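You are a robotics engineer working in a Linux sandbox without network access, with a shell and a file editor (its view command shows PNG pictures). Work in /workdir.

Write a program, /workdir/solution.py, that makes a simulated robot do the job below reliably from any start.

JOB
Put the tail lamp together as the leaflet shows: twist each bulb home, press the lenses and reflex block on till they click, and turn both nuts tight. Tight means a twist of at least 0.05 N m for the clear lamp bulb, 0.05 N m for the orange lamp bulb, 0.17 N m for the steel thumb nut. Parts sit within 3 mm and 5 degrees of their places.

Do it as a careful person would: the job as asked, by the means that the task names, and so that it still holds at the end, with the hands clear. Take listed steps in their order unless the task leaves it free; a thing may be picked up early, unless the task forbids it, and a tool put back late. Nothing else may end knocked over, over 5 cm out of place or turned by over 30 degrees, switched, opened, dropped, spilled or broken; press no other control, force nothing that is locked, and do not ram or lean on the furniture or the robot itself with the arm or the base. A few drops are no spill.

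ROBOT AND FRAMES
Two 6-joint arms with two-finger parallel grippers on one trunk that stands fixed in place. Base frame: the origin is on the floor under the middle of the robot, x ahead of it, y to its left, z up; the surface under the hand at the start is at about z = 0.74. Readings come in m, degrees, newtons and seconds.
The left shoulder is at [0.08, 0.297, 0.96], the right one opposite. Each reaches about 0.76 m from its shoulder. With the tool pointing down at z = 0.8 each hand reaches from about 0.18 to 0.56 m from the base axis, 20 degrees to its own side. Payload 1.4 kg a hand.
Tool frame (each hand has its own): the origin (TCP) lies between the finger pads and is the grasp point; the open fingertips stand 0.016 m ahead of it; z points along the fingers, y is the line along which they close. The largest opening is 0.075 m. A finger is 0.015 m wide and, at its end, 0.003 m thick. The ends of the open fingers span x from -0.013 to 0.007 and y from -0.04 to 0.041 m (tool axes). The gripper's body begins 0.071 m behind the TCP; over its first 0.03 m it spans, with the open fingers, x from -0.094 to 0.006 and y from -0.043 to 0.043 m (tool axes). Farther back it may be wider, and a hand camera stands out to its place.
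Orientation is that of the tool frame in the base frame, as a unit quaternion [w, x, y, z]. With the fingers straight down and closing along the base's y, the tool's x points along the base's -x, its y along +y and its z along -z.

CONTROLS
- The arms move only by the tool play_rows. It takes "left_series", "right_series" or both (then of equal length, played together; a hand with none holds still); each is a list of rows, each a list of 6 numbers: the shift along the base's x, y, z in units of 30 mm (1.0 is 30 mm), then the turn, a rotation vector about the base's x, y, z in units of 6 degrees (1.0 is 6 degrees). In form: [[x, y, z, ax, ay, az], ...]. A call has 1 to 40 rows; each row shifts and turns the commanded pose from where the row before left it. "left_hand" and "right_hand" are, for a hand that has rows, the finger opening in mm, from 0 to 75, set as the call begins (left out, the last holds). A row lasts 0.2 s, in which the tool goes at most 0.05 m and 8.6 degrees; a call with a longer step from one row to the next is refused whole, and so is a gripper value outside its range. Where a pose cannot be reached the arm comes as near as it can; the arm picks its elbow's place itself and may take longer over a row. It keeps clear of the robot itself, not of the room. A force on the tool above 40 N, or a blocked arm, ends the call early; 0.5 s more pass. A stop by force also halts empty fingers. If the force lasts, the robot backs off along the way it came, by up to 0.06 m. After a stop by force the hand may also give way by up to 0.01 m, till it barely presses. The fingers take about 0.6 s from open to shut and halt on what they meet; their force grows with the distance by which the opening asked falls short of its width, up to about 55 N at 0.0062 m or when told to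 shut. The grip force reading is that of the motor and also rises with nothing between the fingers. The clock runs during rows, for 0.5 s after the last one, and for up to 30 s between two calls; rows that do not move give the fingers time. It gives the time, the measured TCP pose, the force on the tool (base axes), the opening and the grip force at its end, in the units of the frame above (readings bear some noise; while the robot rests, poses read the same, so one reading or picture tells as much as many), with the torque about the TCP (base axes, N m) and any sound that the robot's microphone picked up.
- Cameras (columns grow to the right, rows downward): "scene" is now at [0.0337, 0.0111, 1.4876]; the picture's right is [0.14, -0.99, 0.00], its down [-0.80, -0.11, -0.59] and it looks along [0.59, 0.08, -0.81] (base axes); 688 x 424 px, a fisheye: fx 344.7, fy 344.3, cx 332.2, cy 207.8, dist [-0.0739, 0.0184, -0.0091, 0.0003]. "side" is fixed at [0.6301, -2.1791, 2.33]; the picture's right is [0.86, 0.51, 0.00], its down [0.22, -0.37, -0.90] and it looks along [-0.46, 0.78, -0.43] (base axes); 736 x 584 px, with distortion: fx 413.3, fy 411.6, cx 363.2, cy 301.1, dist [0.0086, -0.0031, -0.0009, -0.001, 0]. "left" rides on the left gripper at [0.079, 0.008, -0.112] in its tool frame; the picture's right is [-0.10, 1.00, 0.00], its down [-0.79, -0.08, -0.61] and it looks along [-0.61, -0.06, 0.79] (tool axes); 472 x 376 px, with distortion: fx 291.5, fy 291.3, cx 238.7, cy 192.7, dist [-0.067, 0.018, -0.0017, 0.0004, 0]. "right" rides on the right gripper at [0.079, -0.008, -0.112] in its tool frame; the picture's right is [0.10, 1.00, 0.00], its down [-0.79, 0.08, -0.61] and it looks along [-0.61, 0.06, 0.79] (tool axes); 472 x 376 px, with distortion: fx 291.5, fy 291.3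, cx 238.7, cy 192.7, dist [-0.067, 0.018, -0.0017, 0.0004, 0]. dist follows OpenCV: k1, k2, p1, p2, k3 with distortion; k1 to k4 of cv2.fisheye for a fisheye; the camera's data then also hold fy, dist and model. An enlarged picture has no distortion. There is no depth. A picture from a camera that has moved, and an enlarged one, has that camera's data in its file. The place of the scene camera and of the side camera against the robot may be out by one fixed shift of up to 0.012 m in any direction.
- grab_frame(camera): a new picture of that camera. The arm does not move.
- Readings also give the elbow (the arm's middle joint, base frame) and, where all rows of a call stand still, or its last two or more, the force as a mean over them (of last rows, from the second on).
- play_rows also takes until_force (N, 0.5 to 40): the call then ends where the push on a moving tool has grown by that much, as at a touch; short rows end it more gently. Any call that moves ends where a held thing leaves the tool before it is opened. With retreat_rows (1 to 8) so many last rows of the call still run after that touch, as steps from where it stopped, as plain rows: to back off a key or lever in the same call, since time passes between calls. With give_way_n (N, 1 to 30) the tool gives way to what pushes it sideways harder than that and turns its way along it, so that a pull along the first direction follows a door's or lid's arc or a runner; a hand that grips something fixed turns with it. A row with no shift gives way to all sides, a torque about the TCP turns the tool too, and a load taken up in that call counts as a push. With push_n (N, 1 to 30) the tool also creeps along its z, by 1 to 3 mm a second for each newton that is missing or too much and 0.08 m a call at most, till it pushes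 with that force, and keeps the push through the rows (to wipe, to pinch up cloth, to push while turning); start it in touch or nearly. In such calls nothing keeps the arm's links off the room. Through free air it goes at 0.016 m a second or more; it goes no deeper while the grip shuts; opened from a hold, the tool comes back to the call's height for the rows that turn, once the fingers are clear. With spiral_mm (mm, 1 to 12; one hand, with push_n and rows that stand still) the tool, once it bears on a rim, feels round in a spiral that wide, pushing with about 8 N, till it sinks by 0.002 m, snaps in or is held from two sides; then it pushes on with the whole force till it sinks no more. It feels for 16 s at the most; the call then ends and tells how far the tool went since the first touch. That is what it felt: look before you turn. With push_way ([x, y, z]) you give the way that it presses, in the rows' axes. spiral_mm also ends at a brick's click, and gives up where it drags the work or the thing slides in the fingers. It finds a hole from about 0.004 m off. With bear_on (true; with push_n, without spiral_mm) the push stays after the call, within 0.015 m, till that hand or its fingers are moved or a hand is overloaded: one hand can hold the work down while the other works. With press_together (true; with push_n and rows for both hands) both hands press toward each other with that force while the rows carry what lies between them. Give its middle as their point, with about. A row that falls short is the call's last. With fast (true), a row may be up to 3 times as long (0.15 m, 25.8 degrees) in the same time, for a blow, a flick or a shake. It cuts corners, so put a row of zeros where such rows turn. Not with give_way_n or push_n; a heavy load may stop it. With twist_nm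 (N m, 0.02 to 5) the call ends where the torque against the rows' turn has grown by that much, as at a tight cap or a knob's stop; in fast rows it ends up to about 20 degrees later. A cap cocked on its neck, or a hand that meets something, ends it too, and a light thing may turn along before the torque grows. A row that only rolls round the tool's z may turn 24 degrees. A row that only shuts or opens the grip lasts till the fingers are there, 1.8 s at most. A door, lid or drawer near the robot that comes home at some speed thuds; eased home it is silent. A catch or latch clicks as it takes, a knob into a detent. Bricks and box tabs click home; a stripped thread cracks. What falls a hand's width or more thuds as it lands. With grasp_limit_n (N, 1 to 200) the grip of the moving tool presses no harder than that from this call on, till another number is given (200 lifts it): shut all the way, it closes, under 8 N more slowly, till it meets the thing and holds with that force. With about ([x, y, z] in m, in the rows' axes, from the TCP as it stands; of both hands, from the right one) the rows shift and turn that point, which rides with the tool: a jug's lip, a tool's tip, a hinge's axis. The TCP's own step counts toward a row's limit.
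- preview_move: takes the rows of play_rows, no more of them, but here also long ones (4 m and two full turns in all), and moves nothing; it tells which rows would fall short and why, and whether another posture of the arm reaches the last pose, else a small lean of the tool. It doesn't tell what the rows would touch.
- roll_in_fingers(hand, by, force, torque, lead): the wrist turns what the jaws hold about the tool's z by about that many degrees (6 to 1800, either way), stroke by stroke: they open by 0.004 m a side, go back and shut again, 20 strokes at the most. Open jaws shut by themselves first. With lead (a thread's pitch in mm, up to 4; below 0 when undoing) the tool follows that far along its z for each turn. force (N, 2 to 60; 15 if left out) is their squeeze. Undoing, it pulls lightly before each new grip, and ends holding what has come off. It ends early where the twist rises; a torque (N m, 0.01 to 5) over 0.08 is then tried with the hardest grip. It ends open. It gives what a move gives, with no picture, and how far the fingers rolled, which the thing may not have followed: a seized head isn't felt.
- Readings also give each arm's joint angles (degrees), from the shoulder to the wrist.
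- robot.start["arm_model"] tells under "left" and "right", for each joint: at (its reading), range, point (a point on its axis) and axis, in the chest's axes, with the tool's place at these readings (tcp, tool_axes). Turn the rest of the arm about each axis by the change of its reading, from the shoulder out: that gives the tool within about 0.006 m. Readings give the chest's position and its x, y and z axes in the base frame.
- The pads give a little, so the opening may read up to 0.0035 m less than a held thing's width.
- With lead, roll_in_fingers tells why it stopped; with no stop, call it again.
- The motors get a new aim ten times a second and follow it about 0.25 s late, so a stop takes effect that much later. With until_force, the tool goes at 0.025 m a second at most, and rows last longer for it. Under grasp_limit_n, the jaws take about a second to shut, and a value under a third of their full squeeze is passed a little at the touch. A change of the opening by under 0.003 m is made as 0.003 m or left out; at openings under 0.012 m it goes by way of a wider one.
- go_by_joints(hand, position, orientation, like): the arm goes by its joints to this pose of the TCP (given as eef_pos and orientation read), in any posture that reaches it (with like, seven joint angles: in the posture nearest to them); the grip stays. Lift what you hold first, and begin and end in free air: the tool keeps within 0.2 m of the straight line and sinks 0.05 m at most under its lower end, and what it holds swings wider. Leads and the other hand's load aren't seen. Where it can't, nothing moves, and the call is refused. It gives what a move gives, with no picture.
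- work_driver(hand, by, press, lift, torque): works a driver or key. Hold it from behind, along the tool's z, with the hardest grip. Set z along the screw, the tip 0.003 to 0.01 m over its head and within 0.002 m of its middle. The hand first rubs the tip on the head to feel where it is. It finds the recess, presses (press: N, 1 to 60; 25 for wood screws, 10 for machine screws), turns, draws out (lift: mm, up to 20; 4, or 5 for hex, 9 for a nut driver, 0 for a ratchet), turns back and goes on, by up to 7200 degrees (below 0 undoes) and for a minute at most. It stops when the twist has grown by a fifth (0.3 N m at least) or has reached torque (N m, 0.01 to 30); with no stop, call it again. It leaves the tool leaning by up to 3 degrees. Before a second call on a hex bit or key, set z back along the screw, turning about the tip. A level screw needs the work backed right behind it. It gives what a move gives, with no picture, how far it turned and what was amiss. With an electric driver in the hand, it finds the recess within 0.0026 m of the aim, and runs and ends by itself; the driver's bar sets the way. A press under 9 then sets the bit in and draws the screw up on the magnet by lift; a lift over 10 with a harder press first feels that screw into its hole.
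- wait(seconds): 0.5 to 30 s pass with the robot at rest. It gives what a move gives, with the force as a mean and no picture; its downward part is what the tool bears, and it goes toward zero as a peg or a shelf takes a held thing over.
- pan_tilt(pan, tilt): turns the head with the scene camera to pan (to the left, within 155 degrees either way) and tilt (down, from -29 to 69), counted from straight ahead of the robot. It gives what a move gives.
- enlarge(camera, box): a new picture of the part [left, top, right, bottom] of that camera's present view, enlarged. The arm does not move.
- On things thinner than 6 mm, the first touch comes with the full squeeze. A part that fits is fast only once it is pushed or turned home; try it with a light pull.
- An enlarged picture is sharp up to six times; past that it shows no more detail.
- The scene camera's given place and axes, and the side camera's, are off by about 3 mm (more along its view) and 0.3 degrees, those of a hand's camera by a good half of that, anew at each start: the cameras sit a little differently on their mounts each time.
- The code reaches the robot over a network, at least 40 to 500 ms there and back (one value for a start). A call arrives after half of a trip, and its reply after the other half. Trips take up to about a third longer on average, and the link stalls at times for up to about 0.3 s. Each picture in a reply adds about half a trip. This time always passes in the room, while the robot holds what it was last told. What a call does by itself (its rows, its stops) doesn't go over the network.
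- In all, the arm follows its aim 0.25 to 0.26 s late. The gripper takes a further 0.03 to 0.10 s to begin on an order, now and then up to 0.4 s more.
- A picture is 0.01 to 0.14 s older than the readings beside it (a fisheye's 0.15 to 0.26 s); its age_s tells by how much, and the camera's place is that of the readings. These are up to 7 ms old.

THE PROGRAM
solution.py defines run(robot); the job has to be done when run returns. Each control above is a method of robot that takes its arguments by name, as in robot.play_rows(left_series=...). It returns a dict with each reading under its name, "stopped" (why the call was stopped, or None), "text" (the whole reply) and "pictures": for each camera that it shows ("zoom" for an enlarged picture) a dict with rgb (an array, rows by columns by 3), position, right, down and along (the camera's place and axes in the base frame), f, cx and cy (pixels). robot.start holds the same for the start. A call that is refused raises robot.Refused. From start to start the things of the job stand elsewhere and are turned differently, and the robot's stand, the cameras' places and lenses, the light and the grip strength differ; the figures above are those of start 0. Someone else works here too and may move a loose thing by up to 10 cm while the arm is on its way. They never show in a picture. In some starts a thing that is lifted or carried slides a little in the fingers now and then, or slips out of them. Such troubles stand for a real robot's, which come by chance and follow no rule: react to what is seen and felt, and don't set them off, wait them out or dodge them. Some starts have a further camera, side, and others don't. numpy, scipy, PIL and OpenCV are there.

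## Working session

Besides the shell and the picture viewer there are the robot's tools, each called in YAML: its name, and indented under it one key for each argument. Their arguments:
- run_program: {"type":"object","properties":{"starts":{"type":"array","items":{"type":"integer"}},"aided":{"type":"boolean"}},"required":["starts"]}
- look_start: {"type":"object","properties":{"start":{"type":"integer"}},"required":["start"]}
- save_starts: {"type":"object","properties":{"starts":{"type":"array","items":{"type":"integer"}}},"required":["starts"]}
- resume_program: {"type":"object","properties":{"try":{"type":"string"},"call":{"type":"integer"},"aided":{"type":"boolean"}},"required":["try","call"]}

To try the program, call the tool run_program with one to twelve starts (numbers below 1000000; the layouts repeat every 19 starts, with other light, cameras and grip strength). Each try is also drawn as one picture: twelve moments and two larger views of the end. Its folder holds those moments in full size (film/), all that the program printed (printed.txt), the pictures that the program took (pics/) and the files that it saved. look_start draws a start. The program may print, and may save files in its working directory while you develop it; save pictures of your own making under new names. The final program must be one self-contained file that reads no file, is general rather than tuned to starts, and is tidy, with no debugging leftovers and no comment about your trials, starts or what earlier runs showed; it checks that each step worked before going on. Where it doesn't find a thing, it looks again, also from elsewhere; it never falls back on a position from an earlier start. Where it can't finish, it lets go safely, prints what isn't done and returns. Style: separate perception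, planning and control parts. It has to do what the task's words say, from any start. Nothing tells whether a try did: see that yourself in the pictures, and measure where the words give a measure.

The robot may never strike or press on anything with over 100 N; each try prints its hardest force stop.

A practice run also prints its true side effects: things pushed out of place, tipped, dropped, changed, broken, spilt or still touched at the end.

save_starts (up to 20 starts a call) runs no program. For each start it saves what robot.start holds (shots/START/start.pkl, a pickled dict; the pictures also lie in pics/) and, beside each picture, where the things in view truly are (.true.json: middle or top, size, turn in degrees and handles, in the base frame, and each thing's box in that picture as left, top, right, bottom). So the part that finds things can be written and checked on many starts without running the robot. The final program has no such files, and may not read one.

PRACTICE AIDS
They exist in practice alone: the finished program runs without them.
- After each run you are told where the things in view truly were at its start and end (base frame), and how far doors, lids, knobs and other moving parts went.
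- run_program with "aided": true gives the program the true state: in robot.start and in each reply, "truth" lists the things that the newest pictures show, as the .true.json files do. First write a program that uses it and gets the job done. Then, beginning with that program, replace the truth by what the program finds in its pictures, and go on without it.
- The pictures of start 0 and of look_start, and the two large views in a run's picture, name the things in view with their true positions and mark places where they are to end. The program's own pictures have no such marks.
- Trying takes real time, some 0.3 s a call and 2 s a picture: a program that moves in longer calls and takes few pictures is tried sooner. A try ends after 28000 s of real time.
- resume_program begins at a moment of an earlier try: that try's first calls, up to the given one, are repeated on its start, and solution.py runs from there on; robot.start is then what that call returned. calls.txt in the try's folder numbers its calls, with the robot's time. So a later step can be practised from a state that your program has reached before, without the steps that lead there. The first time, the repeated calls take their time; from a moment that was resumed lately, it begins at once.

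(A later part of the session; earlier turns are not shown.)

```bash
cd /workdir && cat src/f_bench.py src/g_plan.py
```

```text
# =============================================================================
# Planning: what is where, and what goes where
# =============================================================================


@dataclass(frozen=True)
class Levels:
    """Heights of a part's foot on its way into a seat."""
    entry: float        # where it is lined up, above all that stands around
    mouths: tuple       # where it can catch
    release: float      # where the hand lets go
    rest: float         # where it then lies
    home: float         # where it is once it is fast

    @staticmethod
    def of(entry, mouths, release, rest, home):
        return Levels(entry * MM, tuple(mouth * MM for mouth in mouths), release * MM, rest * MM, home * MM)


LEVELS = {"reflector": Levels.of(56, [SOCKET_TOP + 1.5], *[REFLECTOR_FOOT] * 3),
          "bulb": Levels.of(56, [SOCKET_TOP], BULB_FOOT, BULB_FOOT, BULB_FOOT - 2),
          "lens": Levels.of(80, [REFLECTOR_FOOT + 23, BOSS_TOP + 1.2], PLATE_TOP + 1.5, PLATE_TOP + 1.5, PLATE_TOP),
          "block": Levels.of(62, [BOSS_TOP + 1.2], PLATE_TOP + 1.5, PLATE_TOP + 1.5, PLATE_TOP),
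          "rim": Levels.of(90, [PLATE_TOP + 58], PLATE_TOP + 29, PLATE_TOP, PLATE_TOP),
          "nut": Levels.of(60, [STUD_TOP + 1.3], STUD_TOP - 6, STUD_TOP - 6, PLATE_TOP + RIM_TOP + 0.5)}


@dataclass(eq=False)
class Seat:
    """A part's place on the plate or in the rack."""
    name: str
    kind: str
    colour: str
    x: float
    levels: Levels
    base: str = "plate"
    thing: Thing = None
    fast: bool = False
    clicked: bool = False


def lamp_steps():
    """The leaflet's steps in their order; the seats of one step may be filled in any order."""
    def seats(kind, places):
        return [Seat(f"{name} {kind}", kind, colour, x * MM, LEVELS[kind]) for name, x, colour in places]

    def bays(*colours):
        return [place for place in zip(("STOP", "TURN", "BACK", "TAIL"), BAYS, colours) if place[2]]

    return [seats("reflector", bays(*["grey"] * 4)),
            seats("bulb", bays(None, "orange", None, None)),
            seats("bulb", bays("clear", None, "clear", "clear")),
            seats("lens", bays(None, "orange", "clear", None)),     # inner ones first, for the fingers' sake
            seats("lens", bays("red", None, None, "red")),
            seats("block", [("reflex", BLOCK_BAY, "red")]),
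            seats("rim", [("lamp", 0, "grey")]),
            seats("nut", zip(("left", "right"), STUDS, ["grey"] * 2))]


def rack_seats():
    levels = Levels.of(35, [RACK_TOP], *[RACK_FLOOR] * 3)
    return [Seat("rack's hole", "bulb", "any", x * MM, levels, "rack") for x in RACK_HOLES]


class Bench:
    """All that is known about the table and the things on it."""

    def __init__(self):
        self.things = []
        self.table = self.leaflet = None        # outlines on the table's plane
        self.hazards = []                       # spots around which something may stand unseen
        self.steps = lamp_steps()

    @property
    def seats(self):
        return [seat for step in self.steps for seat in step]

    def first(self, kind):
        return next((thing for thing in self.things if thing.kind == kind), None)

    @property
    def plate(self):
        return self.first("plate")

    @property
    def fitted(self):
        return [seat.thing for seat in self.seats if seat.thing]

    @property
    def lamp(self):
        return [self.plate] + self.fitted if self.plate else []

    @property
    def loose(self):
        return [thing for thing in self.things if thing not in self.lamp]

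    @property
    def parts(self):
        """The parts that are still to be fitted."""
        return [thing for thing in self.loose if thing.kind != "rack"]

    @property
    def groups(self):
        """The things, gathered into those that move together."""
        return [self.lamp] * bool(self.plate) + [[thing] for thing in self.loose]

    def missing(self):
        wanted = list(INVENTORY)
        for thing in self.things:
            wanted.remove((thing.kind, thing.colour))
        return wanted

    def place_of(self, seat, height=None):
        """The pose of a part in a seat, by default at the height at which it is let go."""
        return self.first(seat.base).frame @ pose((seat.x, 0, seat.levels.release if height is None else height))

    def free_holes(self):
        return [seat for seat in rack_seats() if self.first("rack")
                and all(np.linalg.norm(thing.position - self.place_of(seat)[:3, 3]) > 12 * MM for thing in self.things)]

    def forget(self, thing):
        self.things.remove(thing)
        self.hazards.append(thing.middle)
        for seat in self.seats:
            if seat.thing is thing:
                seat.thing, seat.fast, seat.clicked = None, False, False


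class Terrain:
    """How high things stand on each square millimetre, drawn with several margins around them."""

    LOW, SIZE = np.array([-0.45, -1.0]), np.array([1550, 2000])
    MARGINS = (0, 2, 4, 7, 11)

    def __init__(self, bench, without=()):
        blocks = [] if bench.leaflet is None else [(240, bench.leaflet)]
        for thing in [CHEST, *bench.things, *(HAZARD.at(pose((*spot[:2], TABLE))) for spot in bench.hazards)]:
            if thing not in without:
                bodies = [carry(thing.frame, solid.corners) for solid in thing.shape.solids]
                blocks += [((corners[:, 2].max() - TABLE) / MM, corners[:, :2]) for corners in bodies]
        self.heights = np.zeros((len(self.MARGINS), *self.SIZE), np.uint8)
        for top, corners in sorted(blocks, key=lambda block: block[0]):
            outline = cv2.convexHull(np.round((corners - self.LOW)[:, ::-1] / MM * 16).astype(np.int32))
            for layer, margin in zip(self.heights, self.MARGINS):
                cv2.fillConvexPoly(layer, outline, round(top + margin), shift=4)
                if margin:
                    cv2.polylines(layer, [outline], True, round(top + margin), 2 * margin, shift=4)

    def headroom(self, points, levels):
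        """How far each point lies above the things, with the margin of its level."""
        cells = np.clip(((points[..., :2] - self.LOW) / MM + 0.5).astype(np.int32), 0, self.SIZE - 1)
        return points[..., 2] - TABLE - self.heights[levels, cells[..., 0], cells[..., 1]] * MM

    def crowding(self, tools, opening, mirror):
        """For each pose of the hand: 0 where it has plenty of room, up to infinity where it touches."""
        skin, levels = hand_skin(opening, mirror)
        points = skin @ tools[:, :3, :3].transpose(0, 2, 1) + tools[:, None, :3, 3]
        cost = np.where(clears_table(tools, opening, mirror), 0.0, np.inf)
        for extra, price in enumerate((np.inf, 1.5, 0.7)):
            cost[(self.headroom(points, levels + extra) < 0).any(1)] += price
        return cost

    def blindness(self, tools):
        """For each pose of the hand: 1 if something hides the fingertips from its camera, a little if that looks level."""
        sight = np.linspace([64, 0, -86], [21, 0, -14], 12) * MM @ tools[:, :3, :3].transpose(0, 2, 1)
        hidden = (self.headroom(sight + tools[:, None, :3, 3], 2) < 0).any(1)
        return np.maximum(hidden, 0.3 * ramp(sight[:, 0, 2], 25 * MM, 8 * MM))


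@functools.cache
def skin_of(shape, *spacings):
    """Points on each solid of a shape; the last spacing holds for all further solids."""
    return [solid.surface(spacings[min(index, len(spacings) - 1)] * MM) for index, solid in enumerate(shape.solids)]


def hand_skin(opening, mirror):
    """Points on the hand in tool axes, and the level of margin that each needs."""
    groups = [(points + EY * side * opening / 2, int(index > 1)) for side in (-1, 1)
              for index, points in enumerate(skin_of(FINGERS[side], 4, 5, 9, 14))]
    groups += [(points, 2) for points in skin_of(PALM, 22, 40) + skin_of(BOOMS[mirror], 12, 9)]
    return (np.vstack([points for points, _ in groups]),
            np.concatenate([np.full(len(points), level) for points, level in groups]))


def clears_table(tools, opening, mirror):
    """For each pose of the hand, whether all of it keeps its margin above the table."""
    skin, levels = hand_skin(opening, mirror)
    outer = ConvexHull(skin).vertices
    return (tools[:, 2, :3] @ skin[outer].T + tools[:, 2, 3:] > TABLE + (1 + 2.5 * levels[outer]) * MM).all(1)
# =============================================================================
# Planning: grasps, the way of a part to its seat, and the arm's paths
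# =============================================================================

WIDEST = 0.075
GAPS = ((15 * MM, 0.0), (8 * MM, 0.8))      # how much wider than a part the fingers open, and the cost of that
SNUG_GAPS = ((5 * MM, 1.6), (3.2 * MM, 3.2))  # enough for letting go
HOP_COST, BLIND_COST = 3.0, 5.0
# Where to leave a toppled nut on its way: a hand can turn it by 80 degrees, and it falls the rest.
RIGHTING_LIES = [(tilt, range(0, 360, 30)) for tilt in (10, 90, 100)]
PLATE_SHIFTS = ((20 * MM, 0), (37 * MM, 0), (110 * MM, 22), (220 * MM, 26))      # to put it nearer, and the cost


@dataclass(eq=False)
class Grasp:
    """A way to hold a part: the tool's poses in the part's frame, all alike by the part's symmetry."""
    tools: np.ndarray
    width: float
    cost: float = 0.0
    seats: bool = True      # whether the part can be seated while so held


def leaning(point, bearing, lean, pad=(0, 0, 0)):
    """The tool, leant from the vertical towards a bearing, with a spot of its pads at a point."""
    return pose(point, turn(EZ * bearing) @ turn(-EY * lean) @ DOWN) @ pose(np.negative(pad))


def fingertips_at(point, bearing, lean):
    """The tool with its lowest corner as high as a point and the end of its pads right above that."""
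    lowest = max(9 * np.cos(lean) + x * np.sin(lean) for x in (-3, 7.5)) * MM
    return leaning(np.add(point, EZ * lowest), bearing, lean, PAD)


@functools.cache
def grasps_of(kind):
    def around(tool, cants=(0,)):
        return np.vstack([spins(kind) @ turned(tool, np.cross(tool[:3, 1], EZ) * cant * DEG) for cant in cants])

    leans = np.arange(-20, 51, 5) * DEG
    if kind == "bulb":
        lying, glass = inverse(resting(SHAPES[kind], turn(EY * BULB_TILT * DEG))), EZ * GLASS_MIDDLE * MM
        across = [Grasp(around(leaning(glass, 0, lean, PAD)), 25 * MM, seats=abs(lean) < 1)
                  for lean in np.r_[-130:-50:10, -50:51:5, 60:131:10] * DEG]
        askew = [Grasp(around(pose(glass, lying[:3, :3]) @ leaning(0, bearing * DEG, lean, PAD)), 25 * MM, 3.0, False)
                 for bearing in (-20, 20, -160, 160) for lean in leans[::2]]
        endwise = [Grasp(around(lying @ fingertips_at(EZ * (TABLE + 3 * MM), bearing * DEG, lean)), 48 * MM, 1.5, False)
                   for bearing in (-90, 90) for lean in leans[::2]]
        return across + askew + endwise
    if kind == "reflector":
        return [Grasp(around(leaning(EZ * 18 * MM, 0, lean, PAD)), 49.5 * MM) for lean in leans]
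    if kind == "nut":
        lying = inverse(resting(SHAPES[kind], turn(EY * np.pi / 2)))
        righting = [Grasp(around(leaning(EZ * height * MM, 0, lean * DEG, PAD + EZ * 4 * MM)), 21 * MM, cost, False)
                    for height, cost, some in ((10.5, 3.0, range(-135, 136, 10)), (6.0, 4.0, (-135, 145)))
                    for lean in some]
        endwise = [Grasp(around(lying @ fingertips_at(EZ * (TABLE + 2 * MM), bearing * DEG, lean)), 16 * MM, 3.0, False)
                   for bearing in (-90, 90) for lean in leans[1::2]]
        return [Grasp(around(fingertips_at(EZ * 3 * MM, 0, lean)), 21 * MM) for lean in leans] + righting + endwise
    if kind == "lens":
        return [Grasp(around(fingertips_at(np.array([-back, 0, height]) * MM, 0, lean)), 57.6 * MM, cost, not back)
                for back, height, cost in ((0, 36, 0.0), (0, 45, 0.5), (0, 51.5, 4.0), (18, 44, 1.0), (24, 48, 3.0))
                for lean in np.r_[-20:66:5, 68] * DEG]
    if kind == "block":
        return [Grasp(around(fingertips_at(EZ * 11 * MM, bearing * DEG, lean), (0, -4, 4)), width * MM)
                for bearing, width in ((0, 57.6), (90, 23.6)) for lean in leans]
    if kind == "plate":
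        return [Grasp(around(fingertips_at(np.array([BAYS[2], 0, 21]) * MM, bearing * DEG, lean)), 20.2 * MM)
                for bearing in range(0, 360, 15) for lean in leans]
    return [Grasp(around(fingertips_at(np.array([x, -side * back, 2]) * MM, side * 90 * DEG, lean)),
                  width * MM, back / 25, seats=x > 150)
            for x, width in ((161.3, 42.9), (-162.3, 40.9)) for side in (-1, 1) for back in (0, 18) for lean in leans]


def reach_cost(arm, tools, least_room=1 * DEG):
    """How awkward each pose is for an arm that comes down to it from above; infinite out of reach."""
    raised = tools.copy()
    raised[..., 2, 3] += 0.07
    joints, room = arm.solve(tools)
    room = np.minimum(room, arm.solve(raised)[1])
    slant = np.arccos(np.clip(-tools[..., 2, 2], -1, 1))
    cost = (3 * np.exp(-np.maximum(room, 0) / (4 * DEG)) + (slant / (45 * DEG)) ** 2
            + 0.3 * (joints[..., 5] / (90 * DEG)) ** 2)
    return np.where(room > least_room, cost, np.inf)


def lies_free(bench, terrain, thing, places, level=-1):
    """For each of some poses, whether a part so placed is on the table and keeps a level of margin to all else."""
    places, edges = np.reshape(places, (-1, 4, 4)), ConvexHull(bench.table).equations
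    skin = np.vstack(skin_of(thing.shape, 14))
    points = (skin @ places[:, :3, :3].transpose(0, 2, 1) + places[:, None, :3, 3]) * [1, 1, 0] + EZ * (TABLE + MM / 2)
    free = (terrain.headroom(points, level) > 0).all(1)
    free[free] = (points[free][..., :2] @ edges[:, :2].T + edges[:, 2] < -0.03).all((1, 2))
    return free


def free_places(bench, thing):
    """Poses on bare table in which a part could be put down on its way."""
    terrain, places = Terrain(bench, [thing]), []
    spots = list(itertools.product(np.arange(0.24, 0.68, 0.04), np.arange(-0.7, 0.7, 0.04), [0]))
    for tilt, headings in RIGHTING_LIES if thing.kind == "nut" and thing.frame[2, 2] < 0.9 else LIES[thing.kind][:1]:
        for rotation in turns_of(tilt, sorted({angle // 15 * 15 for angle in headings})):
            frames = np.tile(resting(thing.shape, rotation), (len(spots), 1, 1))
            frames[:, :3, 3] += spots
            places += list(frames[lies_free(bench, terrain, thing, frames)])
    return places


@dataclass
class Hop:
    """One pick and one placement: into a seat, or (with no seat) onto the table."""
    cost: float
    thing: Thing
    arm: "Arm"
    grasp: Grasp
    take: np.ndarray        # the tool in the part's frame as it is picked up
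    opening: float
    seat: Seat
    place: np.ndarray
    leave: np.ndarray       # the tool in the frame of the place


class Router:
    """Finds the cheapest chain of hops that brings a part into one of some seats, or to one of some places.

    A stop is a place of the part, a hold is an arm with a grasp. Room for the hand is looked
< truncated lines 315-322 >
...self.goals = list(range(1, len(stops) + 1))
        stops += [(seat, bench.place_of(seat)) for seat in bench.free_holes() if thing.kind == "bulb"]
        stops += [(None, place) for place in free_places(bench, thing)]
        self.seats = [None] + [seat for seat, _ in stops]
        self.places = np.array([thing.frame] + [place for _, place in stops])
        self.costs = np.stack([self._reach(arm, grasp) for arm, grasp in self.holds], axis=1)
        self.costs[np.outer(list(map(bool, self.seats)), [not grasp.seats for _, grasp in self.holds])] = np.inf
        self.shunned, self.details = shunned, {}

    def _reach(self, arm, grasp):
        rows = np.einsum("pi,tij->ptj", self.places[:, 2, :3], grasp.tools[:, :3, :3])
        stops, ways = np.nonzero((np.abs(rows[..., 1]) < 0.2) & (rows[..., 2] < -0.45))
        costs = np.full(rows.shape[:2], np.inf)
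        tools = self.places[stops] @ grasp.tools[ways]
        costs[stops, ways] = np.where(clears_table(tools, grasp.width, arm.mirror), reach_cost(arm, tools), np.inf)
        return costs.min(1) + grasp.cost

    def _examine(self, stop):
        """Replaces the hopeful costs at a stop by the true ones."""
        self.details[stop] = {}
        for index in np.flatnonzero(np.isfinite(self.costs[stop])):
            arm, grasp = self.holds[index]
            tools = self.places[stop] @ grasp.tools
            reach = (reach_cost(arm, tools) + grasp.cost + 8 * np.abs(tools[:, 2, 1])
                     + self.terrain.blindness(tools) * (BLIND_COST if self.seats[stop] else 1.0))
            for tool in self.shunned:
                reach += 2 * (np.abs(tools - tool).max((1, 2)) < 0.25)
            ways = np.flatnonzero(np.isfinite(reach) & (np.abs(tools[:, 2, 1]) < 0.2))
            options = [(np.inf, 0, 0)]
            seated = stop in self.goals and bool(self.seats[stop])
            tools[:, 2, 3] += 2 * MM * seated
            for gap, price in SNUG_GAPS if seated else GAPS:
                opening = min(grasp.width + gap, WIDEST)
                costs = reach[ways] + price + self.terrain.crowding(tools[ways], opening, arm.mirror)
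                options += zip(costs, ways, itertools.repeat(opening))
            self.costs[stop, index], *self.details[stop][index] = min(options)

    def _cheapest_chain(self):
        """Cost, stops and first hold of the cheapest chain by the costs known so far."""
        remaining = np.full(len(self.places), np.inf)
        remaining[self.goals] = 0
        for _ in range(4):
            leaving = self.costs + remaining[:, None]
            taking = self.costs + leaving.min(0) + HOP_COST
            remaining = np.minimum(remaining, taking.min(1))
        stops = [0]
        while stops[-1] not in self.goals and np.isfinite(remaining[0]):
            stops.append(leaving[:, taking[stops[-1]].argmin()].argmin())
        return remaining[0], stops, taking[0].argmin()

    def first_hop(self, limit=np.inf):
        """The first hop of the cheapest chain, or None if none costs less than the limit."""
        while True:
            cost, self.chain, index = self._cheapest_chain()
            if cost >= limit:
                return None
            fresh = [stop for stop in self.chain if stop not in self.details]
            if not fresh:
                break
            for stop in fresh:
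                self._examine(stop)
        stop, (arm, grasp) = self.chain[1], self.holds[index]
        (take, opening), (leave, _) = self.details[0][index], self.details[stop][index]
        return Hop(cost, self.thing, arm, grasp, grasp.tools[take], opening,
                   self.seats[stop], self.places[stop], grasp.tools[leave])


class Planner:
    """Decides which thing to move next, and how."""

    def __init__(self, bench, arms):
        self.bench, self.arms = bench, arms
        self.shunned = []       # poses of the tool in which something went amiss

    def _route(self, thing, limit=np.inf, **goals):
        return Router(self.bench, self.arms, thing, self.shunned, **goals).first_hop(limit)

    def next_move(self, seats):
        """A hop or a drag that leads towards filling one of these seats, or None."""
        wanted = {thing: [seat for seat in seats if (seat.kind, seat.colour) == (thing.kind, thing.colour)]
                  for thing in self.bench.parts}
        parts, move = [thing for thing in wanted if wanted[thing]], None
        for thing in parts:
            move = self._route(thing, move.cost if move else np.inf, seats=wanted[thing]) or move
        for thing in parts:
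            move = move or self._make_room(thing, seats=wanted[thing]) or plan_drag(self.bench, self.arms, thing)
        return move

    def _make_room(self, thing, **goals):
        """A hop that takes another loose part out of a thing's way."""
        others = [other for other in self.bench.parts if other is not thing and other.kind != "rim"]
        hop = self._route(thing, ignored=others, **goals)
        if hop is None:
            return None
        hand = hand_skin(hop.opening, hop.arm.mirror)[0]
        needed = np.vstack([carry(thing.frame @ hop.take, hand), carry(hop.place @ hop.leave, hand),
                            carry(hop.place, np.vstack(skin_of(thing.shape, 14)))])

        def gap(other):
            return np.linalg.norm(needed - other.middle, axis=1).min() - other.shape.radius

        for other in sorted((other for other in others if gap(other) < 10 * MM), key=gap):
            places = [place for place in free_places(self.bench, other) if gap(other.at(place)) > 45 * MM]
            if clearing := self._route(other, places=places):
                return clearing
        return None

    def _late_holds(self):
        """For each seat of the later steps: the tool's poses on the plate that clear the earlier parts, with costs."""
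        model, holds = Bench(), []
        model.things = [self.bench.plate]
        for seat in model.seats:
            if seat.kind not in ("reflector", "bulb"):
                terrain, place = Terrain(model), model.place_of(seat, seat.levels.release + 2 * MM)
                grasps = [grasp for grasp in grasps_of(seat.kind) if grasp.seats]
                tools = np.vstack([inverse(model.plate.frame) @ place @ grasp.tools for grasp in grasps])
                costs = np.hstack([grasp.cost + terrain.crowding(place @ grasp.tools, grasp.width + 4 * MM, 1)
                                   for grasp in grasps])
                holds.append((tools[np.isfinite(costs)], costs[np.isfinite(costs)]))
            model.things.append(Thing(seat.kind, SHAPES[seat.kind], model.place_of(seat, seat.levels.home)))
        return holds

    def _awkwardness(self, plates):
        """For each pose of the plate, how hard the arms find it to reach the seats of the later steps."""
        return sum(np.min([reach_cost(arm, plates[:, None] @ tools) + costs for arm in self.arms], (0, 2), initial=40)
                   for tools, costs in self._late_holds)

    def _plate_places(self):
        """The best poses for the plate close to where it was found."""
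        bench, plate = self.bench, self.bench.plate
        steps = list(itertools.product(PLATE_SHIFTS, range(0, 360, 15), (0, -4, 4, -10, 10, -16, 16)))
        places = np.array([plate.frame] + [shifted(turned(plate.frame, EZ * angle * DEG), turn(EZ * way * DEG) @ EX * length)
                                           for (length, _), way, angle in steps])
        small = [thing for thing in bench.things if thing.kind not in ("rack", "rim")]
        free = np.r_[True, lies_free(bench, Terrain(bench, small), plate, places[1:], 3)]
        costs = self._awkwardness(places[free]) + np.array([0] + [step[0][1] for step in steps])[free]
        return places[free][costs < costs.min() + 1]

    def prepare(self):
        """A hop that leads towards having the bare plate a little nearer, if its seats are out of easy reach."""
        plate = self.bench.plate
        if self.bench.fitted:
            return None
        now, *better = self._awkwardness(np.array([plate.frame, *self._plate_places]))
        if now < min(better) + 8:
            return None
        return self._route(plate, places=self._plate_places) or self._make_room(plate, places=self._plate_places)


@dataclass
class Drag:
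    """A pull with one tip of the open fingers, hooked over a part that is too far away to be gripped."""
    cost: float
    thing: Thing
    arm: "Arm"
    take: np.ndarray        # the tool in the part's frame
    spot: np.ndarray
    pull: np.ndarray


def plan_drag(bench, arms, thing):
    """The best way to draw a part nearer. The hand is canted for it, as it reaches farthest so."""
    terrain, drags = Terrain(bench, [thing]), []
    postures = np.array(list(itertools.product((0, -8, 8), range(54, 73, 2), (-90, -70, -50, -40, 40, 50, 70, 90))))
    spots = FINGERTIP - np.outer(np.sign(postures[:, 2]), EY) * (WIDEST / 2 + 2.5 * MM)
    for arm, body in itertools.product(arms, thing.shape.solids[-2 if thing.kind == "rim" else -1:]):
        middle = np.r_[carry(thing.frame, body.middle)[:2], thing.corners[:, 2].max()]
        way = (middle - arm.kinematics.root) * [1, 1, 0]
        if np.linalg.norm(way) < 0.6 or middle[1] * arm.mirror < -0.1:
            continue
        point = middle + unit(way) * (body.extent(unit(way) @ thing.frame[:3, :3]) + 3 * MM)
        tools = np.array([leaning(point, np.arctan2(way[1], way[0]) + aside, lean)
                          @ pose(rotation=turn(EZ * roll)) @ pose(-spot)
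                          for (aside, lean, roll), spot in zip(postures * DEG, spots)])
        slope = -tools[:, 2, 2] - FINGER_TAPER * np.abs(tools[:, 2, 1])
        for angle in (0, -25, 25):
            costs = reach_cost(arm, tools) - 60 * slope
            crowding = terrain.crowding(tools, WIDEST, arm.mirror)
            for length in np.arange(15, 61, 15) * MM:
                pull = -turn(EZ * angle * DEG) @ unit(way) * length
                if not lies_free(bench, terrain, thing, shifted(thing.frame, pull), 1)[0]:
                    break
                crowding = np.maximum(crowding, terrain.crowding(pose(pull) @ tools, WIDEST, arm.mirror))
                best = (costs + crowding).argmin()
                drags.append(Drag(costs[best] + crowding[best] + 150 * pull @ unit(way), thing, arm,
                                  inverse(thing.frame) @ tools[best], spots[best], pull))
    return min((drag for drag in drags if np.isfinite(drag.cost)), key=lambda drag: drag.cost, default=None)


def plan_leave(bench, arm, places):
    """How best to leave the held part at one of some places: the part's pose there and the opening, or None."""
    terrain, options = Terrain(bench, [arm.held]), []
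    frames = (np.reshape(places, (-1, 1, 4, 4)) @ spins(arm.held.kind)).reshape(-1, 4, 4)
    tools = frames @ inverse(arm.grip)
    reach = (reach_cost(arm, tools, 0.0) + 8 * np.abs(tools[:, 2, 1]) + BLIND_COST * terrain.blindness(tools)
             + 5 * np.linalg.norm(tools[:, :3, 3] - arm.tool[:3, 3], axis=1))
    best = np.argsort(reach)[:min(np.isfinite(reach).sum(), 150)]
    if not len(best):
        return None
    tools[:, 2, 3] += 2 * MM
    for gap, price in GAPS + SNUG_GAPS:
        opening = min(arm.opening + gap, WIDEST)
        costs = reach[best] + price + np.minimum(terrain.crowding(tools[best], opening, arm.mirror), 20 + gap / MM)
        options.append((costs.min(), frames[best[costs.argmin()]], opening))
    return min(options, key=lambda option: option[0])[1:]


def plan_path(bench, arm, goal, opening):
    """Poses that lead the hand up, over everything and down to a goal, no higher than need be."""
    terrain, start = Terrain(bench, [arm.held]), arm.tool
    skin = hand_skin(opening, arm.mirror)[0]
    if arm.held:
        skin = np.vstack([skin, carry(arm.grip, np.vstack(skin_of(arm.held.shape, 14)))])
    for height in min(start[2, 3], goal[2, 3]) + np.arange(0, 0.2, 0.012):
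        first, last = (arm.nearest_joints(shifted(end, EZ * max(height - end[2, 3], 0))) for end in (start, goal))
        rows = int(np.linalg.norm((last - first) / (np.array([4, 4, 6, 8, 8, 8]) * DEG))) + 1
        tools = np.array([arm.forward(joints) for joints in np.linspace(first, last, 4 * rows + 1)])
        points = skin @ tools[:, :3, :3].transpose(0, 2, 1) + tools[:, None, :3, 3]
        if terrain.headroom(points, -1).min() > 6 * MM and points[..., 2].min() > TABLE + 20 * MM:
            return [*straight(start, tools[0], 15 * MM), *tools[::4], *straight(tools[-1], goal, 12 * MM)]
    return None


@dataclass
class Stroke:
    """A clockwise turn of the hand about an upright axis, from one bearing to a lower one."""
    cost: float
    arm: "Arm"
    opening: float
    lean: float
    start: float
    end: float


def twisting_tool(thing, bearing, lean):
    if thing.kind == "bulb":
        return leaning(thing.position + EZ * GLASS_MIDDLE * MM, bearing, lean, PAD)
    return fingertips_at(thing.position + EZ * 3 * MM, bearing, lean)


def plan_stroke(bench, arms, thing, opening, wanted):
    """The best stroke for twisting a seated part; it need not be longer than wanted."""
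    terrain, step = Terrain(bench, [thing]), 4 * DEG
    bearings, strokes = np.arange(-np.pi, np.pi, step), []
    for arm, lean in itertools.product(arms, np.arange(0, 46, 5) * DEG):
        tools = np.array([twisting_tool(thing, bearing, lean) for bearing in bearings])
        reach = reach_cost(arm, tools)
        tools[:, 2, 3] += 3 * MM
        costs = reach + terrain.crowding(tools, opening, arm.mirror)
        for count in range(6, int(wanted / step) + 2):
            worst = ndimage.maximum_filter1d(costs, count, mode="constant", cval=np.inf, origin=-(count // 2))
            first = worst.argmin()
            cost = worst[first] + 3 * wanted / ((count - 1) * step) + abs(lean - 14 * DEG)
            strokes.append(Stroke(cost, arm, opening, lean, bearings[first] + (count - 1) * step, bearings[first]))
    return min((stroke for stroke in strokes if np.isfinite(stroke.cost)), key=lambda s: s.cost, default=None)


def plan_press(bench, arms, thing, point):
    """The arm and pose for pressing down on a point of a part with shut fingers."""
    terrain, options = Terrain(bench, [thing]), []
    tools = np.array([leaning(point, bearing * DEG, lean * DEG, FINGERTIP)
                      for bearing in range(-120, 121, 10) for lean in range(5, 46, 5)])
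    for arm in arms:
        lever = np.linalg.norm((tools[:, :3, :3] @ [0.044, 0, 0.25])[:, :2], axis=1)
        costs = reach_cost(arm, tools) + terrain.crowding(tools, 0.0, arm.mirror) + 20 * lever
        options.append((costs.min(), arm, tools[costs.argmin()]))
    cost, arm, tool = min(options, key=lambda option: option[0])
    return (arm, tool) if np.isfinite(cost) else None
```

```bash
cd /workdir && sed -n 118,136p src/g_plan.py; cat src/h_arm.py src/i_eyes.py
```

```text
    place: np.ndarray
    leave: np.ndarray       # the tool in the frame of the place


class Router:
    """Finds the cheapest chain of hops that brings a part into one of some seats, or to one of some places.

    A stop is a place of the part, a hold is an arm with a grasp. Room for the hand is looked
    at only for the stops that a cheapest chain would use."""

    def __init__(self, bench, arms, thing, shunned, seats=(), places=(), ignored=()):
        self.thing, self.terrain = thing, Terrain(bench, [thing, *ignored])
        self.holds = [(arm, grasp) for arm in arms for grasp in grasps_of(thing.kind)]
        stops = [(seat, bench.place_of(seat)) for seat in seats]
        stops += [(None, place) for place in itertools.compress(places, lies_free(bench, self.terrain, thing, places, 3))]
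        self.goals = list(range(1, len(stops) + 1))
        stops += [(seat, bench.place_of(seat)) for seat in bench.free_holes() if thing.kind == "bulb"]
        stops += [(None, place) for place in free_places(bench, thing)]
        self.seats = [None] + [seat for seat, _ in stops]
# =============================================================================
# Control: the arms
# =============================================================================


class Mishap(Exception):
    """A step that went otherwise than planned."""


class Link:
    """The line to the robot: keeps the newest readings and what has been heard."""

    def __init__(self, robot):
        self.robot, self.readings, self.heard = robot, dict(robot.start), ""

    def call(self, name, **arguments):
        try:
            reply = getattr(self.robot, name)(**arguments)
        except self.robot.Refused as refusal:
            raise Mishap(f"{name} was refused: {refusal}") from refusal
        self.readings.update(reply)
        self.heard += str(reply.get("heard", ""))
        return reply

    def has_heard(self, sound):
        """Whether there was such a sound since this was last asked."""
        heard, self.heard = sound in self.heard, self.heard.replace(sound, "")
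        return heard


class Calibration:
    """Kalman filter for the way from an arm's readings to where its tool truly is.

    Its state: an offset for each joint, the sag of four joints under their load, the place of the
    arm's root, and a rest that holds only near the posture in which it was seen."""

    REST = np.r_[[0.7 * MM] * 3, [0.2 * DEG] * 3]
    PLAY = 0.8 * MM
    MASSES = (1.2, 0.8, 0.4, 0.8)       # at the elbow, the two wrist joints and in the gripper

    def __init__(self, kinematics):
        self.kinematics = kinematics
        self.state = np.r_[np.zeros(6), np.array([0.05, 0.02, 0.35, 0.05]) * DEG, np.zeros(12)]
        self.covariance = np.diag(np.r_[np.array([0.7, 1.0, 1.0, 2.0, 2.0, 2.0]) * DEG,
                                        np.array([0.04, 0.05, 0.3, 0.3]) * DEG,
                                        [6 * MM] * 2, 3 * MM, [0.3 * DEG] * 3, self.REST] ** 2)
        self.seen_at = np.zeros(6)

    def loads(self, joints):
        tool, points, axes = self.kinematics.chain(joints)
        masses = zip(self.MASSES, (points[2], points[3], points[4], points[5] + 0.07 * tool[:3, 2]), (2, 3, 4, 6))
        moments = sum(mass * (place - points) * (np.arange(6) < count)[:, None] for mass, place, count in masses)
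        return np.sum(axes * np.cross(moments, -9.8 * EZ), axis=1)[1:5]

    def offsets(self, joints):
        return self.state[:6] + np.r_[0, self.state[6:10] * self.loads(joints), 0]

    def nearness(self, joints):
        return np.exp(-np.linalg.norm(joints - self.seen_at) / (60 * DEG))

    @property
    def root(self):
        return small_motion(self.state[10:16], self.kinematics.root)

    def true_pose(self, read):
        joints = self.kinematics.solve(read)[0]
        tool = self.root @ self.kinematics.forward(joints + self.offsets(joints))
        return small_motion(self.state[16:] * self.nearness(joints), tool[:3, 3]) @ tool

    def read_pose(self, tool):
        joints = self.kinematics.solve(inverse(self.root) @ tool)[0]
        rest = self.state[16:] * self.nearness(joints - self.offsets(joints))
        joints = self.kinematics.solve(inverse(self.root) @ small_motion(-rest, tool[:3, 3]) @ tool)[0]
        return self.kinematics.forward(joints - self.offsets(joints - self.offsets(joints)))

    def _sensitivity(self, joints):
        """Moves the filter's rest to this posture; gives the tool's shift and turn for a change of state."""
        keep = np.r_[np.ones(16), np.full(6, 0.97 * self.nearness(joints))]
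        self.state = self.state * np.r_[np.ones(16), np.full(6, self.nearness(joints))]
        self.covariance = (self.covariance * np.outer(keep, keep)
                           + np.diag(np.r_[np.zeros(16), self.REST ** 2] * (1 - keep ** 2)))
        self.seen_at = joints
        true = joints + self.offsets(joints)
        jacobian, root = self.kinematics.jacobian(true), np.eye(6)
        root[:3, 3:] = np.cross(np.eye(3), self.kinematics.forward(true)[:3, 3] - self.kinematics.root).T
        return np.hstack([jacobian, jacobian[:, 1:5] * self.loads(joints), root, np.eye(6)])

    def doubt(self, read):
        """Covariance of the true pose about the TCP, after a move."""
        self.covariance[16:19, 16:19] += np.eye(3) * self.PLAY ** 2
        sensitivity = self._sensitivity(self.kinematics.solve(read)[0])
        return sensitivity @ self.covariance @ sensitivity.T

    def learn(self, read, seen, information):
        """Takes in that the tool was seen at this pose."""
        for final in (False, True):
            sensitivity = self._sensitivity(self.kinematics.solve(read)[0])
            doubt = sensitivity @ self.covariance @ sensitivity.T
            gain = self.covariance @ sensitivity.T @ np.linalg.inv(doubt)
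            self.state = self.state + gain @ np.concatenate(difference(seen, self.true_pose(read)))
            if final:
                left = np.linalg.inv(np.linalg.inv(doubt) + information)
                self.covariance = self.covariance - gain @ (doubt - left) @ gain.T


class Arm:
    """One arm: what it reads, where it truly is, and its plain moves."""

    SLACK = np.array([0.25, 0.42, 0.15, 0.12, 0.18, 0.16]) * DEG     # by which friction makes the joints trail
    BACKLASH = np.array([0.15, 0, 0, 0, 0, 0]) * DEG
    STIFFNESS = np.array([80.0, 80, 80, 10, 10, 10])                 # N m a radian

    def __init__(self, link, side):
        self.link, self.side = link, side
        self.kinematics = Kinematics(side)
        self.mirror = self.kinematics.mirror
        self.calibration = Calibration(self.kinematics)
        self.command = self.measured                        # the pose last sent
        self.aim = self.kinematics.solve(self.command)[0]   # the joints that were meant by it
        self.squeezing = False
        self.held, self.grip = None, None                   # the thing in the fingers, and its pose in tool axes

    def reading(self, name):
        return self.link.readings[f"{self.side}_{name}"]

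    @property
    def measured(self):
        w, x, y, z = self.reading("orientation")
        return pose(self.reading("eef_pos"), Rotation.from_quat([x, y, z, w]).as_matrix())

    @property
    def joints(self):
        """The joints by the motors' readings, less the gears' backlash."""
        motors = self.kinematics.solve(self.measured)[0]
        return np.clip(self.aim, motors - self.BACKLASH, motors + self.BACKLASH)

    @property
    def read(self):
        return self.kinematics.forward(self.joints)

    @property
    def tool(self):
        return self.calibration.true_pose(self.read)

    @property
    def opening(self):
        return self.reading("opening")

    @property
    def lag(self):
        """By how much the hand stays behind its aim in a clockwise turn."""
        return difference(self.read, self.kinematics.forward(self.aim))[1][2]

    def solve(self, tools):
        """Joints and their room for true poses."""
        offsets = self.calibration.offsets(np.array([0, 45, 70, 45, 0, 0]) * DEG)
        return self.kinematics.solve(inverse(self.calibration.root) @ tools, offsets)

    def nearest_joints(self, tool):
        return self.kinematics.within_limits(self.solve(tool)[0], -5 * DEG)

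    def forward(self, joints):
        return self.calibration.root @ self.kinematics.forward(joints)

    def screens(self):
        """The parts of the hand that its own camera sees."""
        tool = self.tool
        return [Thing("hand", FINGERS[side], tool @ pose(EY * side * self.opening / 2), 1.2 * MM)
                for side in (-1, 1)] + [Thing("hand", PALM, tool, 2 * MM)]

    def drive(self, aims, opening=None, pause=1, **options):
        """Leads the joints through these readings, a row each. Tells whether a twist ended the move."""
        rows = []
        for aim in aims:
            aim = self.kinematics.within_limits(aim, 0.5 * DEG)
            command = self.kinematics.forward(aim + self.SLACK * np.clip((aim - self.aim) / (0.02 * DEG), -1, 1))
            shift, angle = difference(command, self.command)
            count = int(max(np.linalg.norm(shift) / 0.049, np.linalg.norm(angle) / (8.5 * DEG))) + 1
            rows += [(np.r_[shift / 0.03, angle / (6 * DEG)] / count).tolist()] * count
            self.command, self.aim = command, aim
        rows += [[0.0] * 6] * pause
        if opening is not None:
            options[f"{self.side}_hand"] = float(np.clip(opening, 0, WIDEST) / MM)
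        for first in range(0, len(rows), 40):
            before = self.opening
            reply = self.link.call("play_rows", **{f"{self.side}_series": rows[first:first + 40]}, **options)
            trouble = reply["stopped"] or ("a pose is out of reach" if aims and "out of reach" in reply["text"] else "")
            if self.held and ("left the tool" in trouble or self.opening < min(before / 2, 8 * MM)):
                trouble, self.held = f"the {self.held.kind} slipped out of the fingers", None
            if trouble:
                self.command, self.aim = self.measured, self.kinematics.solve(self.measured)[0]
                if "torque grew" in trouble:
                    return True
                raise Mishap(trouble)
        return False

    def follow(self, tools, trim=False, **options):
        """Leads the tool through true poses; with trim, the joints' present miss is made up for."""
        miss = self.aim - self.joints if trim else 0
        return self.drive([self.kinematics.solve(self.calibration.read_pose(tool))[0] + miss for tool in tools],
                          **options)

    def creep(self, goal, stride=6 * MM):
        """A short, straight and exact move."""
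        self.follow(straight(self.tool, goal, stride), trim=True)

    def rise(self, height):
        self.follow(straight(self.tool, shifted(self.tool, EZ * height), 10 * MM), pause=0)

    def set_fingers(self, opening, force=200):
        self.squeezing = opening == 0
        self.drive([], opening, pause=2, grasp_limit_n=force)

    def push(self, tools, spot, forces, pause=1):
        """With the tool stopped at a pose, or led through poses, exerts these forces, a row each, with a spot of it."""
        aims = []
        for tool, force in zip(np.broadcast_to(tools, (len(forces), 4, 4)), forces):
            joints = self.kinematics.solve(self.calibration.read_pose(tool))[0]
            wrench = np.r_[force, np.cross(tool[:3, :3] @ spot, force)]
            aims.append(joints + wrench @ self.kinematics.jacobian(joints) / self.STIFFNESS)
        self.drive(aims, pause=pause)
# =============================================================================
# Control: looking
# =============================================================================

FEW_POINTS = 20     # a thing with fewer edge points in sight counts as hidden


def camera_frame(picture):
    left, _, right = np.linalg.svd(np.stack([picture["right"], picture["down"], picture["along"]], axis=1))
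    return pose(picture["position"], left @ right)


class Camera:
    """Takes pictures without distortion."""

    def __init__(self, link, name):
        picture = link.readings["pictures"][name]
        self.link, self.name, self.frame = link, name, camera_frame(picture)
        self.size = np.array(picture["rgb"].shape[1::-1])
        self.focal, self.centre = picture["f"], np.array([picture["cx"], picture["cy"]])
        self.fisheye, self.bulge = picture.get("model") == "fisheye", picture.get("dist", [0.0])[0]

    def view(self, frame, point=None, width=None):
        """The whole picture, or a part of it, so many pixels wide, around a point."""
        corner, size = np.zeros(2), self.size
        if point is not None:
            local = carry(inverse(frame), point)
            slope = np.hypot(*local[:2]) / local[2]
            slope = np.arctan(slope) if self.fisheye else slope
            pixel = self.centre + self.focal * slope * (1 + self.bulge * slope ** 2) * unit(local[:2])
            size = np.minimum(width * (np.ones(2) if self.fisheye else self.size / self.size[0]), self.size)
            corner = np.clip(pixel - size / 2, 0, self.size - size)
        box = np.r_[corner, corner + size].astype(int).tolist()
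        return View(self.link.call("enlarge", camera=self.name, box=box)["pictures"]["zoom"], frame)


class Overseer:
    """Keeps track of the things on the table with the scene camera. The arms have to be out of its way."""

    RANGE = np.array([(0.12, -0.85), (1.0, 0.75)])
    COARSE = (300, [(0.52, 0.3), (0.52, -0.3)])
    FINE = (190, [(0.74, 0.54), (0.7, 0.17), (0.7, -0.17), (0.74, -0.54),
                  (0.38, 0.46), (0.38, 0.14), (0.38, -0.14), (0.38, -0.46)])
    GAZES = ((0, 60), (25, 50), (-25, 50))

    def __init__(self, link, bench):
        self.link, self.bench, self.camera = link, bench, Camera(link, "scene")
        self.gazes = 0

    def view(self, point, width):
        return self.camera.view(self.camera.frame, point, width)

    def _views(self, width, spots):
        return [self.view((x, y, TABLE), width) for x, y in spots]

    def _finder(self, views):
        chart, bench = Chart(views, *self.RANGE), self.bench
        if bench.table is None:
            bench.table = chart.table_outline()
            if bench.table is None:
                raise Mishap("the table is not to be seen")
            bench.leaflet = chart.leaflet_outline(bench.table)
        return Finder(chart, bench.table, bench.leaflet, bench.things)

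    def look_anew(self):
        """Turns the head another way, finds out how high the camera truly is, and takes stock."""
        pan, tilt = self.GAZES[self.gazes % len(self.GAZES)]
        self.gazes += 1
        self.link.call("pan_tilt", pan=pan, tilt=tilt)
        self.link.call("wait", seconds=0.5)
        self.camera.frame = camera_frame(self.link.call("grab_frame", camera="scene")["pictures"]["scene"])
        views = self._views(*self.FINE)
        finder = self._finder(views)
        if not self.bench.things:
            self._search(finder)
        if self.bench.things:
            eye = Leeway(self.bench.things, finder.chart.eye, spread(10 * MM, 0.3 * DEG))
            slides = [sliding(group, 4 * MM, 1 * DEG) for group in self.bench.groups]
            align(finder.chart, self.bench.things, [], [eye, *slides])
            self.camera.frame = inverse(eye.motion) @ self.camera.frame
            for slide in slides:
                slide.apply()
        for view in views:
            view.frame = self.camera.frame
        self._verify(self._finder(views))
        self._search(self._finder(views))

    def take_stock(self):
        """Makes sure of the known things' places, and looks for those that are missing."""
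        if self.bench.missing() or self._doubtful(self._finder(self._views(*self.COARSE))):
            finder = self._finder(self._views(*self.FINE))
            self._verify(finder)
            self._search(finder)
        self.bench.hazards.clear()

    def _doubtful(self, finder):
        doubtful = [group[0] for group in self.bench.groups if finder.confirm(group) < SURE]
        for thing in self.bench.things:
            thing.doubt = thing.doubt if thing in doubtful else 1 * MM
        return doubtful

    def _verify(self, finder):
        for thing in self._doubtful(finder):
            if thing is self.bench.plate:
                self._follow_lamp(finder)
            elif thing in self.bench.parts:
                self.bench.forget(thing)
        finder.known = list(self.bench.things)

    def _follow_lamp(self, finder):
        finder.known = self.bench.loose
        plate = finder.find("plate", "grey", least=0) or self.bench.plate
        moved = [thing.at(plate.frame @ inverse(self.bench.plate.frame) @ thing.frame) for thing in self.bench.lamp]
        if finder.confirm(moved) > SURE:
            for thing, there in zip(self.bench.lamp, moved):
                thing.frame = there.frame

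    def _search(self, finder):
        bench = self.bench
        for kind, colour in bench.missing():
            seats = bench.free_holes() if kind == "bulb" else []
            if thing := finder.find(kind, colour, [bench.place_of(seat) for seat in seats]):
                bench.things.append(thing)
                finder.known.append(thing)


class HandEye:
    """Finds out with a hand's camera where the hand is among the things, and how it holds a part."""

    def __init__(self, link, bench, arm):
        self.bench, self.arm, self.camera = bench, arm, Camera(link, arm.side)
        self.mount = inverse(arm.read) @ self.camera.frame

    def view(self, point=None, width=None):
        return self.camera.view(self.arm.tool @ self.mount, point, width)

    def learn_mount(self):
        """Corrects the camera's place on the hand by the wide open fingers; tells whether they showed well."""
        view, tool = self.view(), self.arm.tool
        fingers = Thing("hand", OPEN_FINGERS, tool)
        leeway = Leeway([fingers], view.eye, spread(2 * MM, 0.2 * DEG))
        support = align(view, [fingers], [], [leeway]).support()
        if support > 0.7:
            self.mount = inverse(tool) @ inverse(leeway.motion) @ view.frame
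        return support > 0.85

    def _fit(self, view, focus, freedom, doubt, stray):
        """Fits all that may show, with the hand's pose in some doubt and the focus astray by about so much."""
        arm = self.arm
        groups = sorted((group for group in self.bench.groups
                         if arm.held not in group and (focus in group or any(map(view.may_show, group)))),
                        key=lambda group: focus not in group)
        things = [thing for group in groups for thing in group]
        doubts = [max(group[0].doubt, stray * (focus in group)) for group in groups]
        leeways = [sliding(group, max(shift, 1 * MM), 1.5 * shift / group[0].shape.radius)
                   for group, shift in zip(groups, doubts)]
        if freedom is not None:
            leeways.insert(0, Leeway([focus], focus.position, freedom))
        leeways.insert(0, Leeway(things, arm.tool[:3, 3], doubt))
        screens = arm.screens() + ([replace(arm.held, frame=arm.tool @ arm.grip, swell=2 * MM)] if arm.held else [])
        return align(view, things, screens, leeways, searches=2), leeways

    def locate(self, focus, freedom=None):
        """Brings the hand's pose and the things' places into agreement with a picture.

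        The focus has to show; freedom is a covariance by which it may lie otherwise than its group."""
        arm, view, tries = self.arm, self.view(), []
        sought = self.bench.lamp if focus is self.bench.plate else [focus]
        doubt = arm.calibration.doubt(arm.read)
        for scale, shift, stray in ((2, 1.2, 0), (6, 3, 0), (1, 0.3, 0), (2, 1.2, 5), (16, 7, 7)):
            fit, leeways = self._fit(view, focus, freedom, scale * doubt + spread(shift * MM, 0.1 * shift * DEG),
                                     stray * MM)
            shown = fit.support(sought if fit.sought(sought) > FEW_POINTS else None)
            merit = fit.support() + 0.3 * shown - 0.004 * (shift + stray)
            tries.append((merit, min(fit.support(), shown), fit, leeways))
            if min(fit.support(), shown + 0.1) > 0.75:
                break
        _, support, fit, (eye, *leeways) = max(tries, key=lambda found: found[0])
        if support < 0.45:
            if focus in self.bench.parts:
                self.bench.forget(focus)
            raise Mishap(f"the {focus.kind} does not show where it should be")
        information = np.linalg.inv(np.linalg.inv(fit.information / 6 + np.eye(6)) + spread(0.3 * MM, 0.2 * DEG))
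        arm.calibration.learn(arm.read, inverse(eye.motion) @ arm.tool, information)
        for leeway in reversed(leeways):
            leeway.apply()
        return fit

    def check_surroundings(self, focus=None):
        """Locates the focus, if any, and makes sure that no loose part in view has been moved."""
        fit = self.locate(focus) if focus else self._fit(self.view(), None, None, spread(4 * MM, 0.5 * DEG), 0)[0]
        for part in self.bench.parts:
            if fit.sought([part]) > 1.5 * FEW_POINTS and fit.support([part]) < 0.2:
                self.bench.forget(part)
                raise Mishap(f"a {part.kind} nearby has been moved")

    def check_lie(self, thing):
        """Makes sure from close by that a part on the table lies on the side that it was taken to lie on."""
        view, screens = self.view(thing.middle, 130), self.arm.screens()
        screens += [other for other in self.bench.things if other is not thing]
        scores = {}
        for rotation in [thing.frame[:3, :3]] + [rotation for lie in LIES[thing.kind] for rotation in turns_of(*lie)]:
            other = thing.at(resting(thing.shape, rotation, thing.middle))
            leeway = Leeway([other], other.middle, spread(3 * MM, [0, 0, 6 * DEG]))
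            scores[other] = align(view, [other], screens, [leeway]).support() + 0.03 * (not scores)
            leeway.apply()
        best = max(scores, key=scores.get)
        if scores[best] > 0.6 and angle_between(best.frame[:3, 2], thing.frame[:3, 2]) > 20 * DEG:
            thing.frame, thing.doubt = settled(best), 3 * MM
            raise Mishap(f"the {thing.kind} lies otherwise than it seemed to")

    def inspect(self):
        """Measures how the held part sits in the fingers."""
        arm, tool = self.arm, self.arm.tool
        part = arm.held.at(tool @ arm.grip)
        view, tries = self.view(part.middle, 80 + 5 * part.shape.radius / MM), []
        screens = arm.screens() + [thing for thing in self.bench.fitted if thing.kind in ("lens", "block")]
        play = 2.0 if SYMMETRY[part.kind] > 4 else 0.5
        for scale, distrust in ((0.4, 0.0), (1, 0.05), (3, 0.12), (7, 0.2)):
            leeway = Leeway([part], carry(tool, PAD), spread(np.array([2, 0.7, 2]) * scale * MM,
                                                             np.array([play, 4, play]) * scale * DEG, tool[:3, :3]))
            fit = align(view, [part], screens, [leeway])
            if not tries and fit.sought() < 2 * FEW_POINTS:
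                return
            tries.append((fit.support() - distrust, leeway))
            if tries[-1][0] > 0.76:
                break
        support, leeway = max(tries, key=lambda found: found[0])
        if support < 0.42:
            raise Mishap(f"the {part.kind} does not sit in the fingers as it should")
        arm.grip = inverse(tool) @ leeway.motion @ part.frame
```

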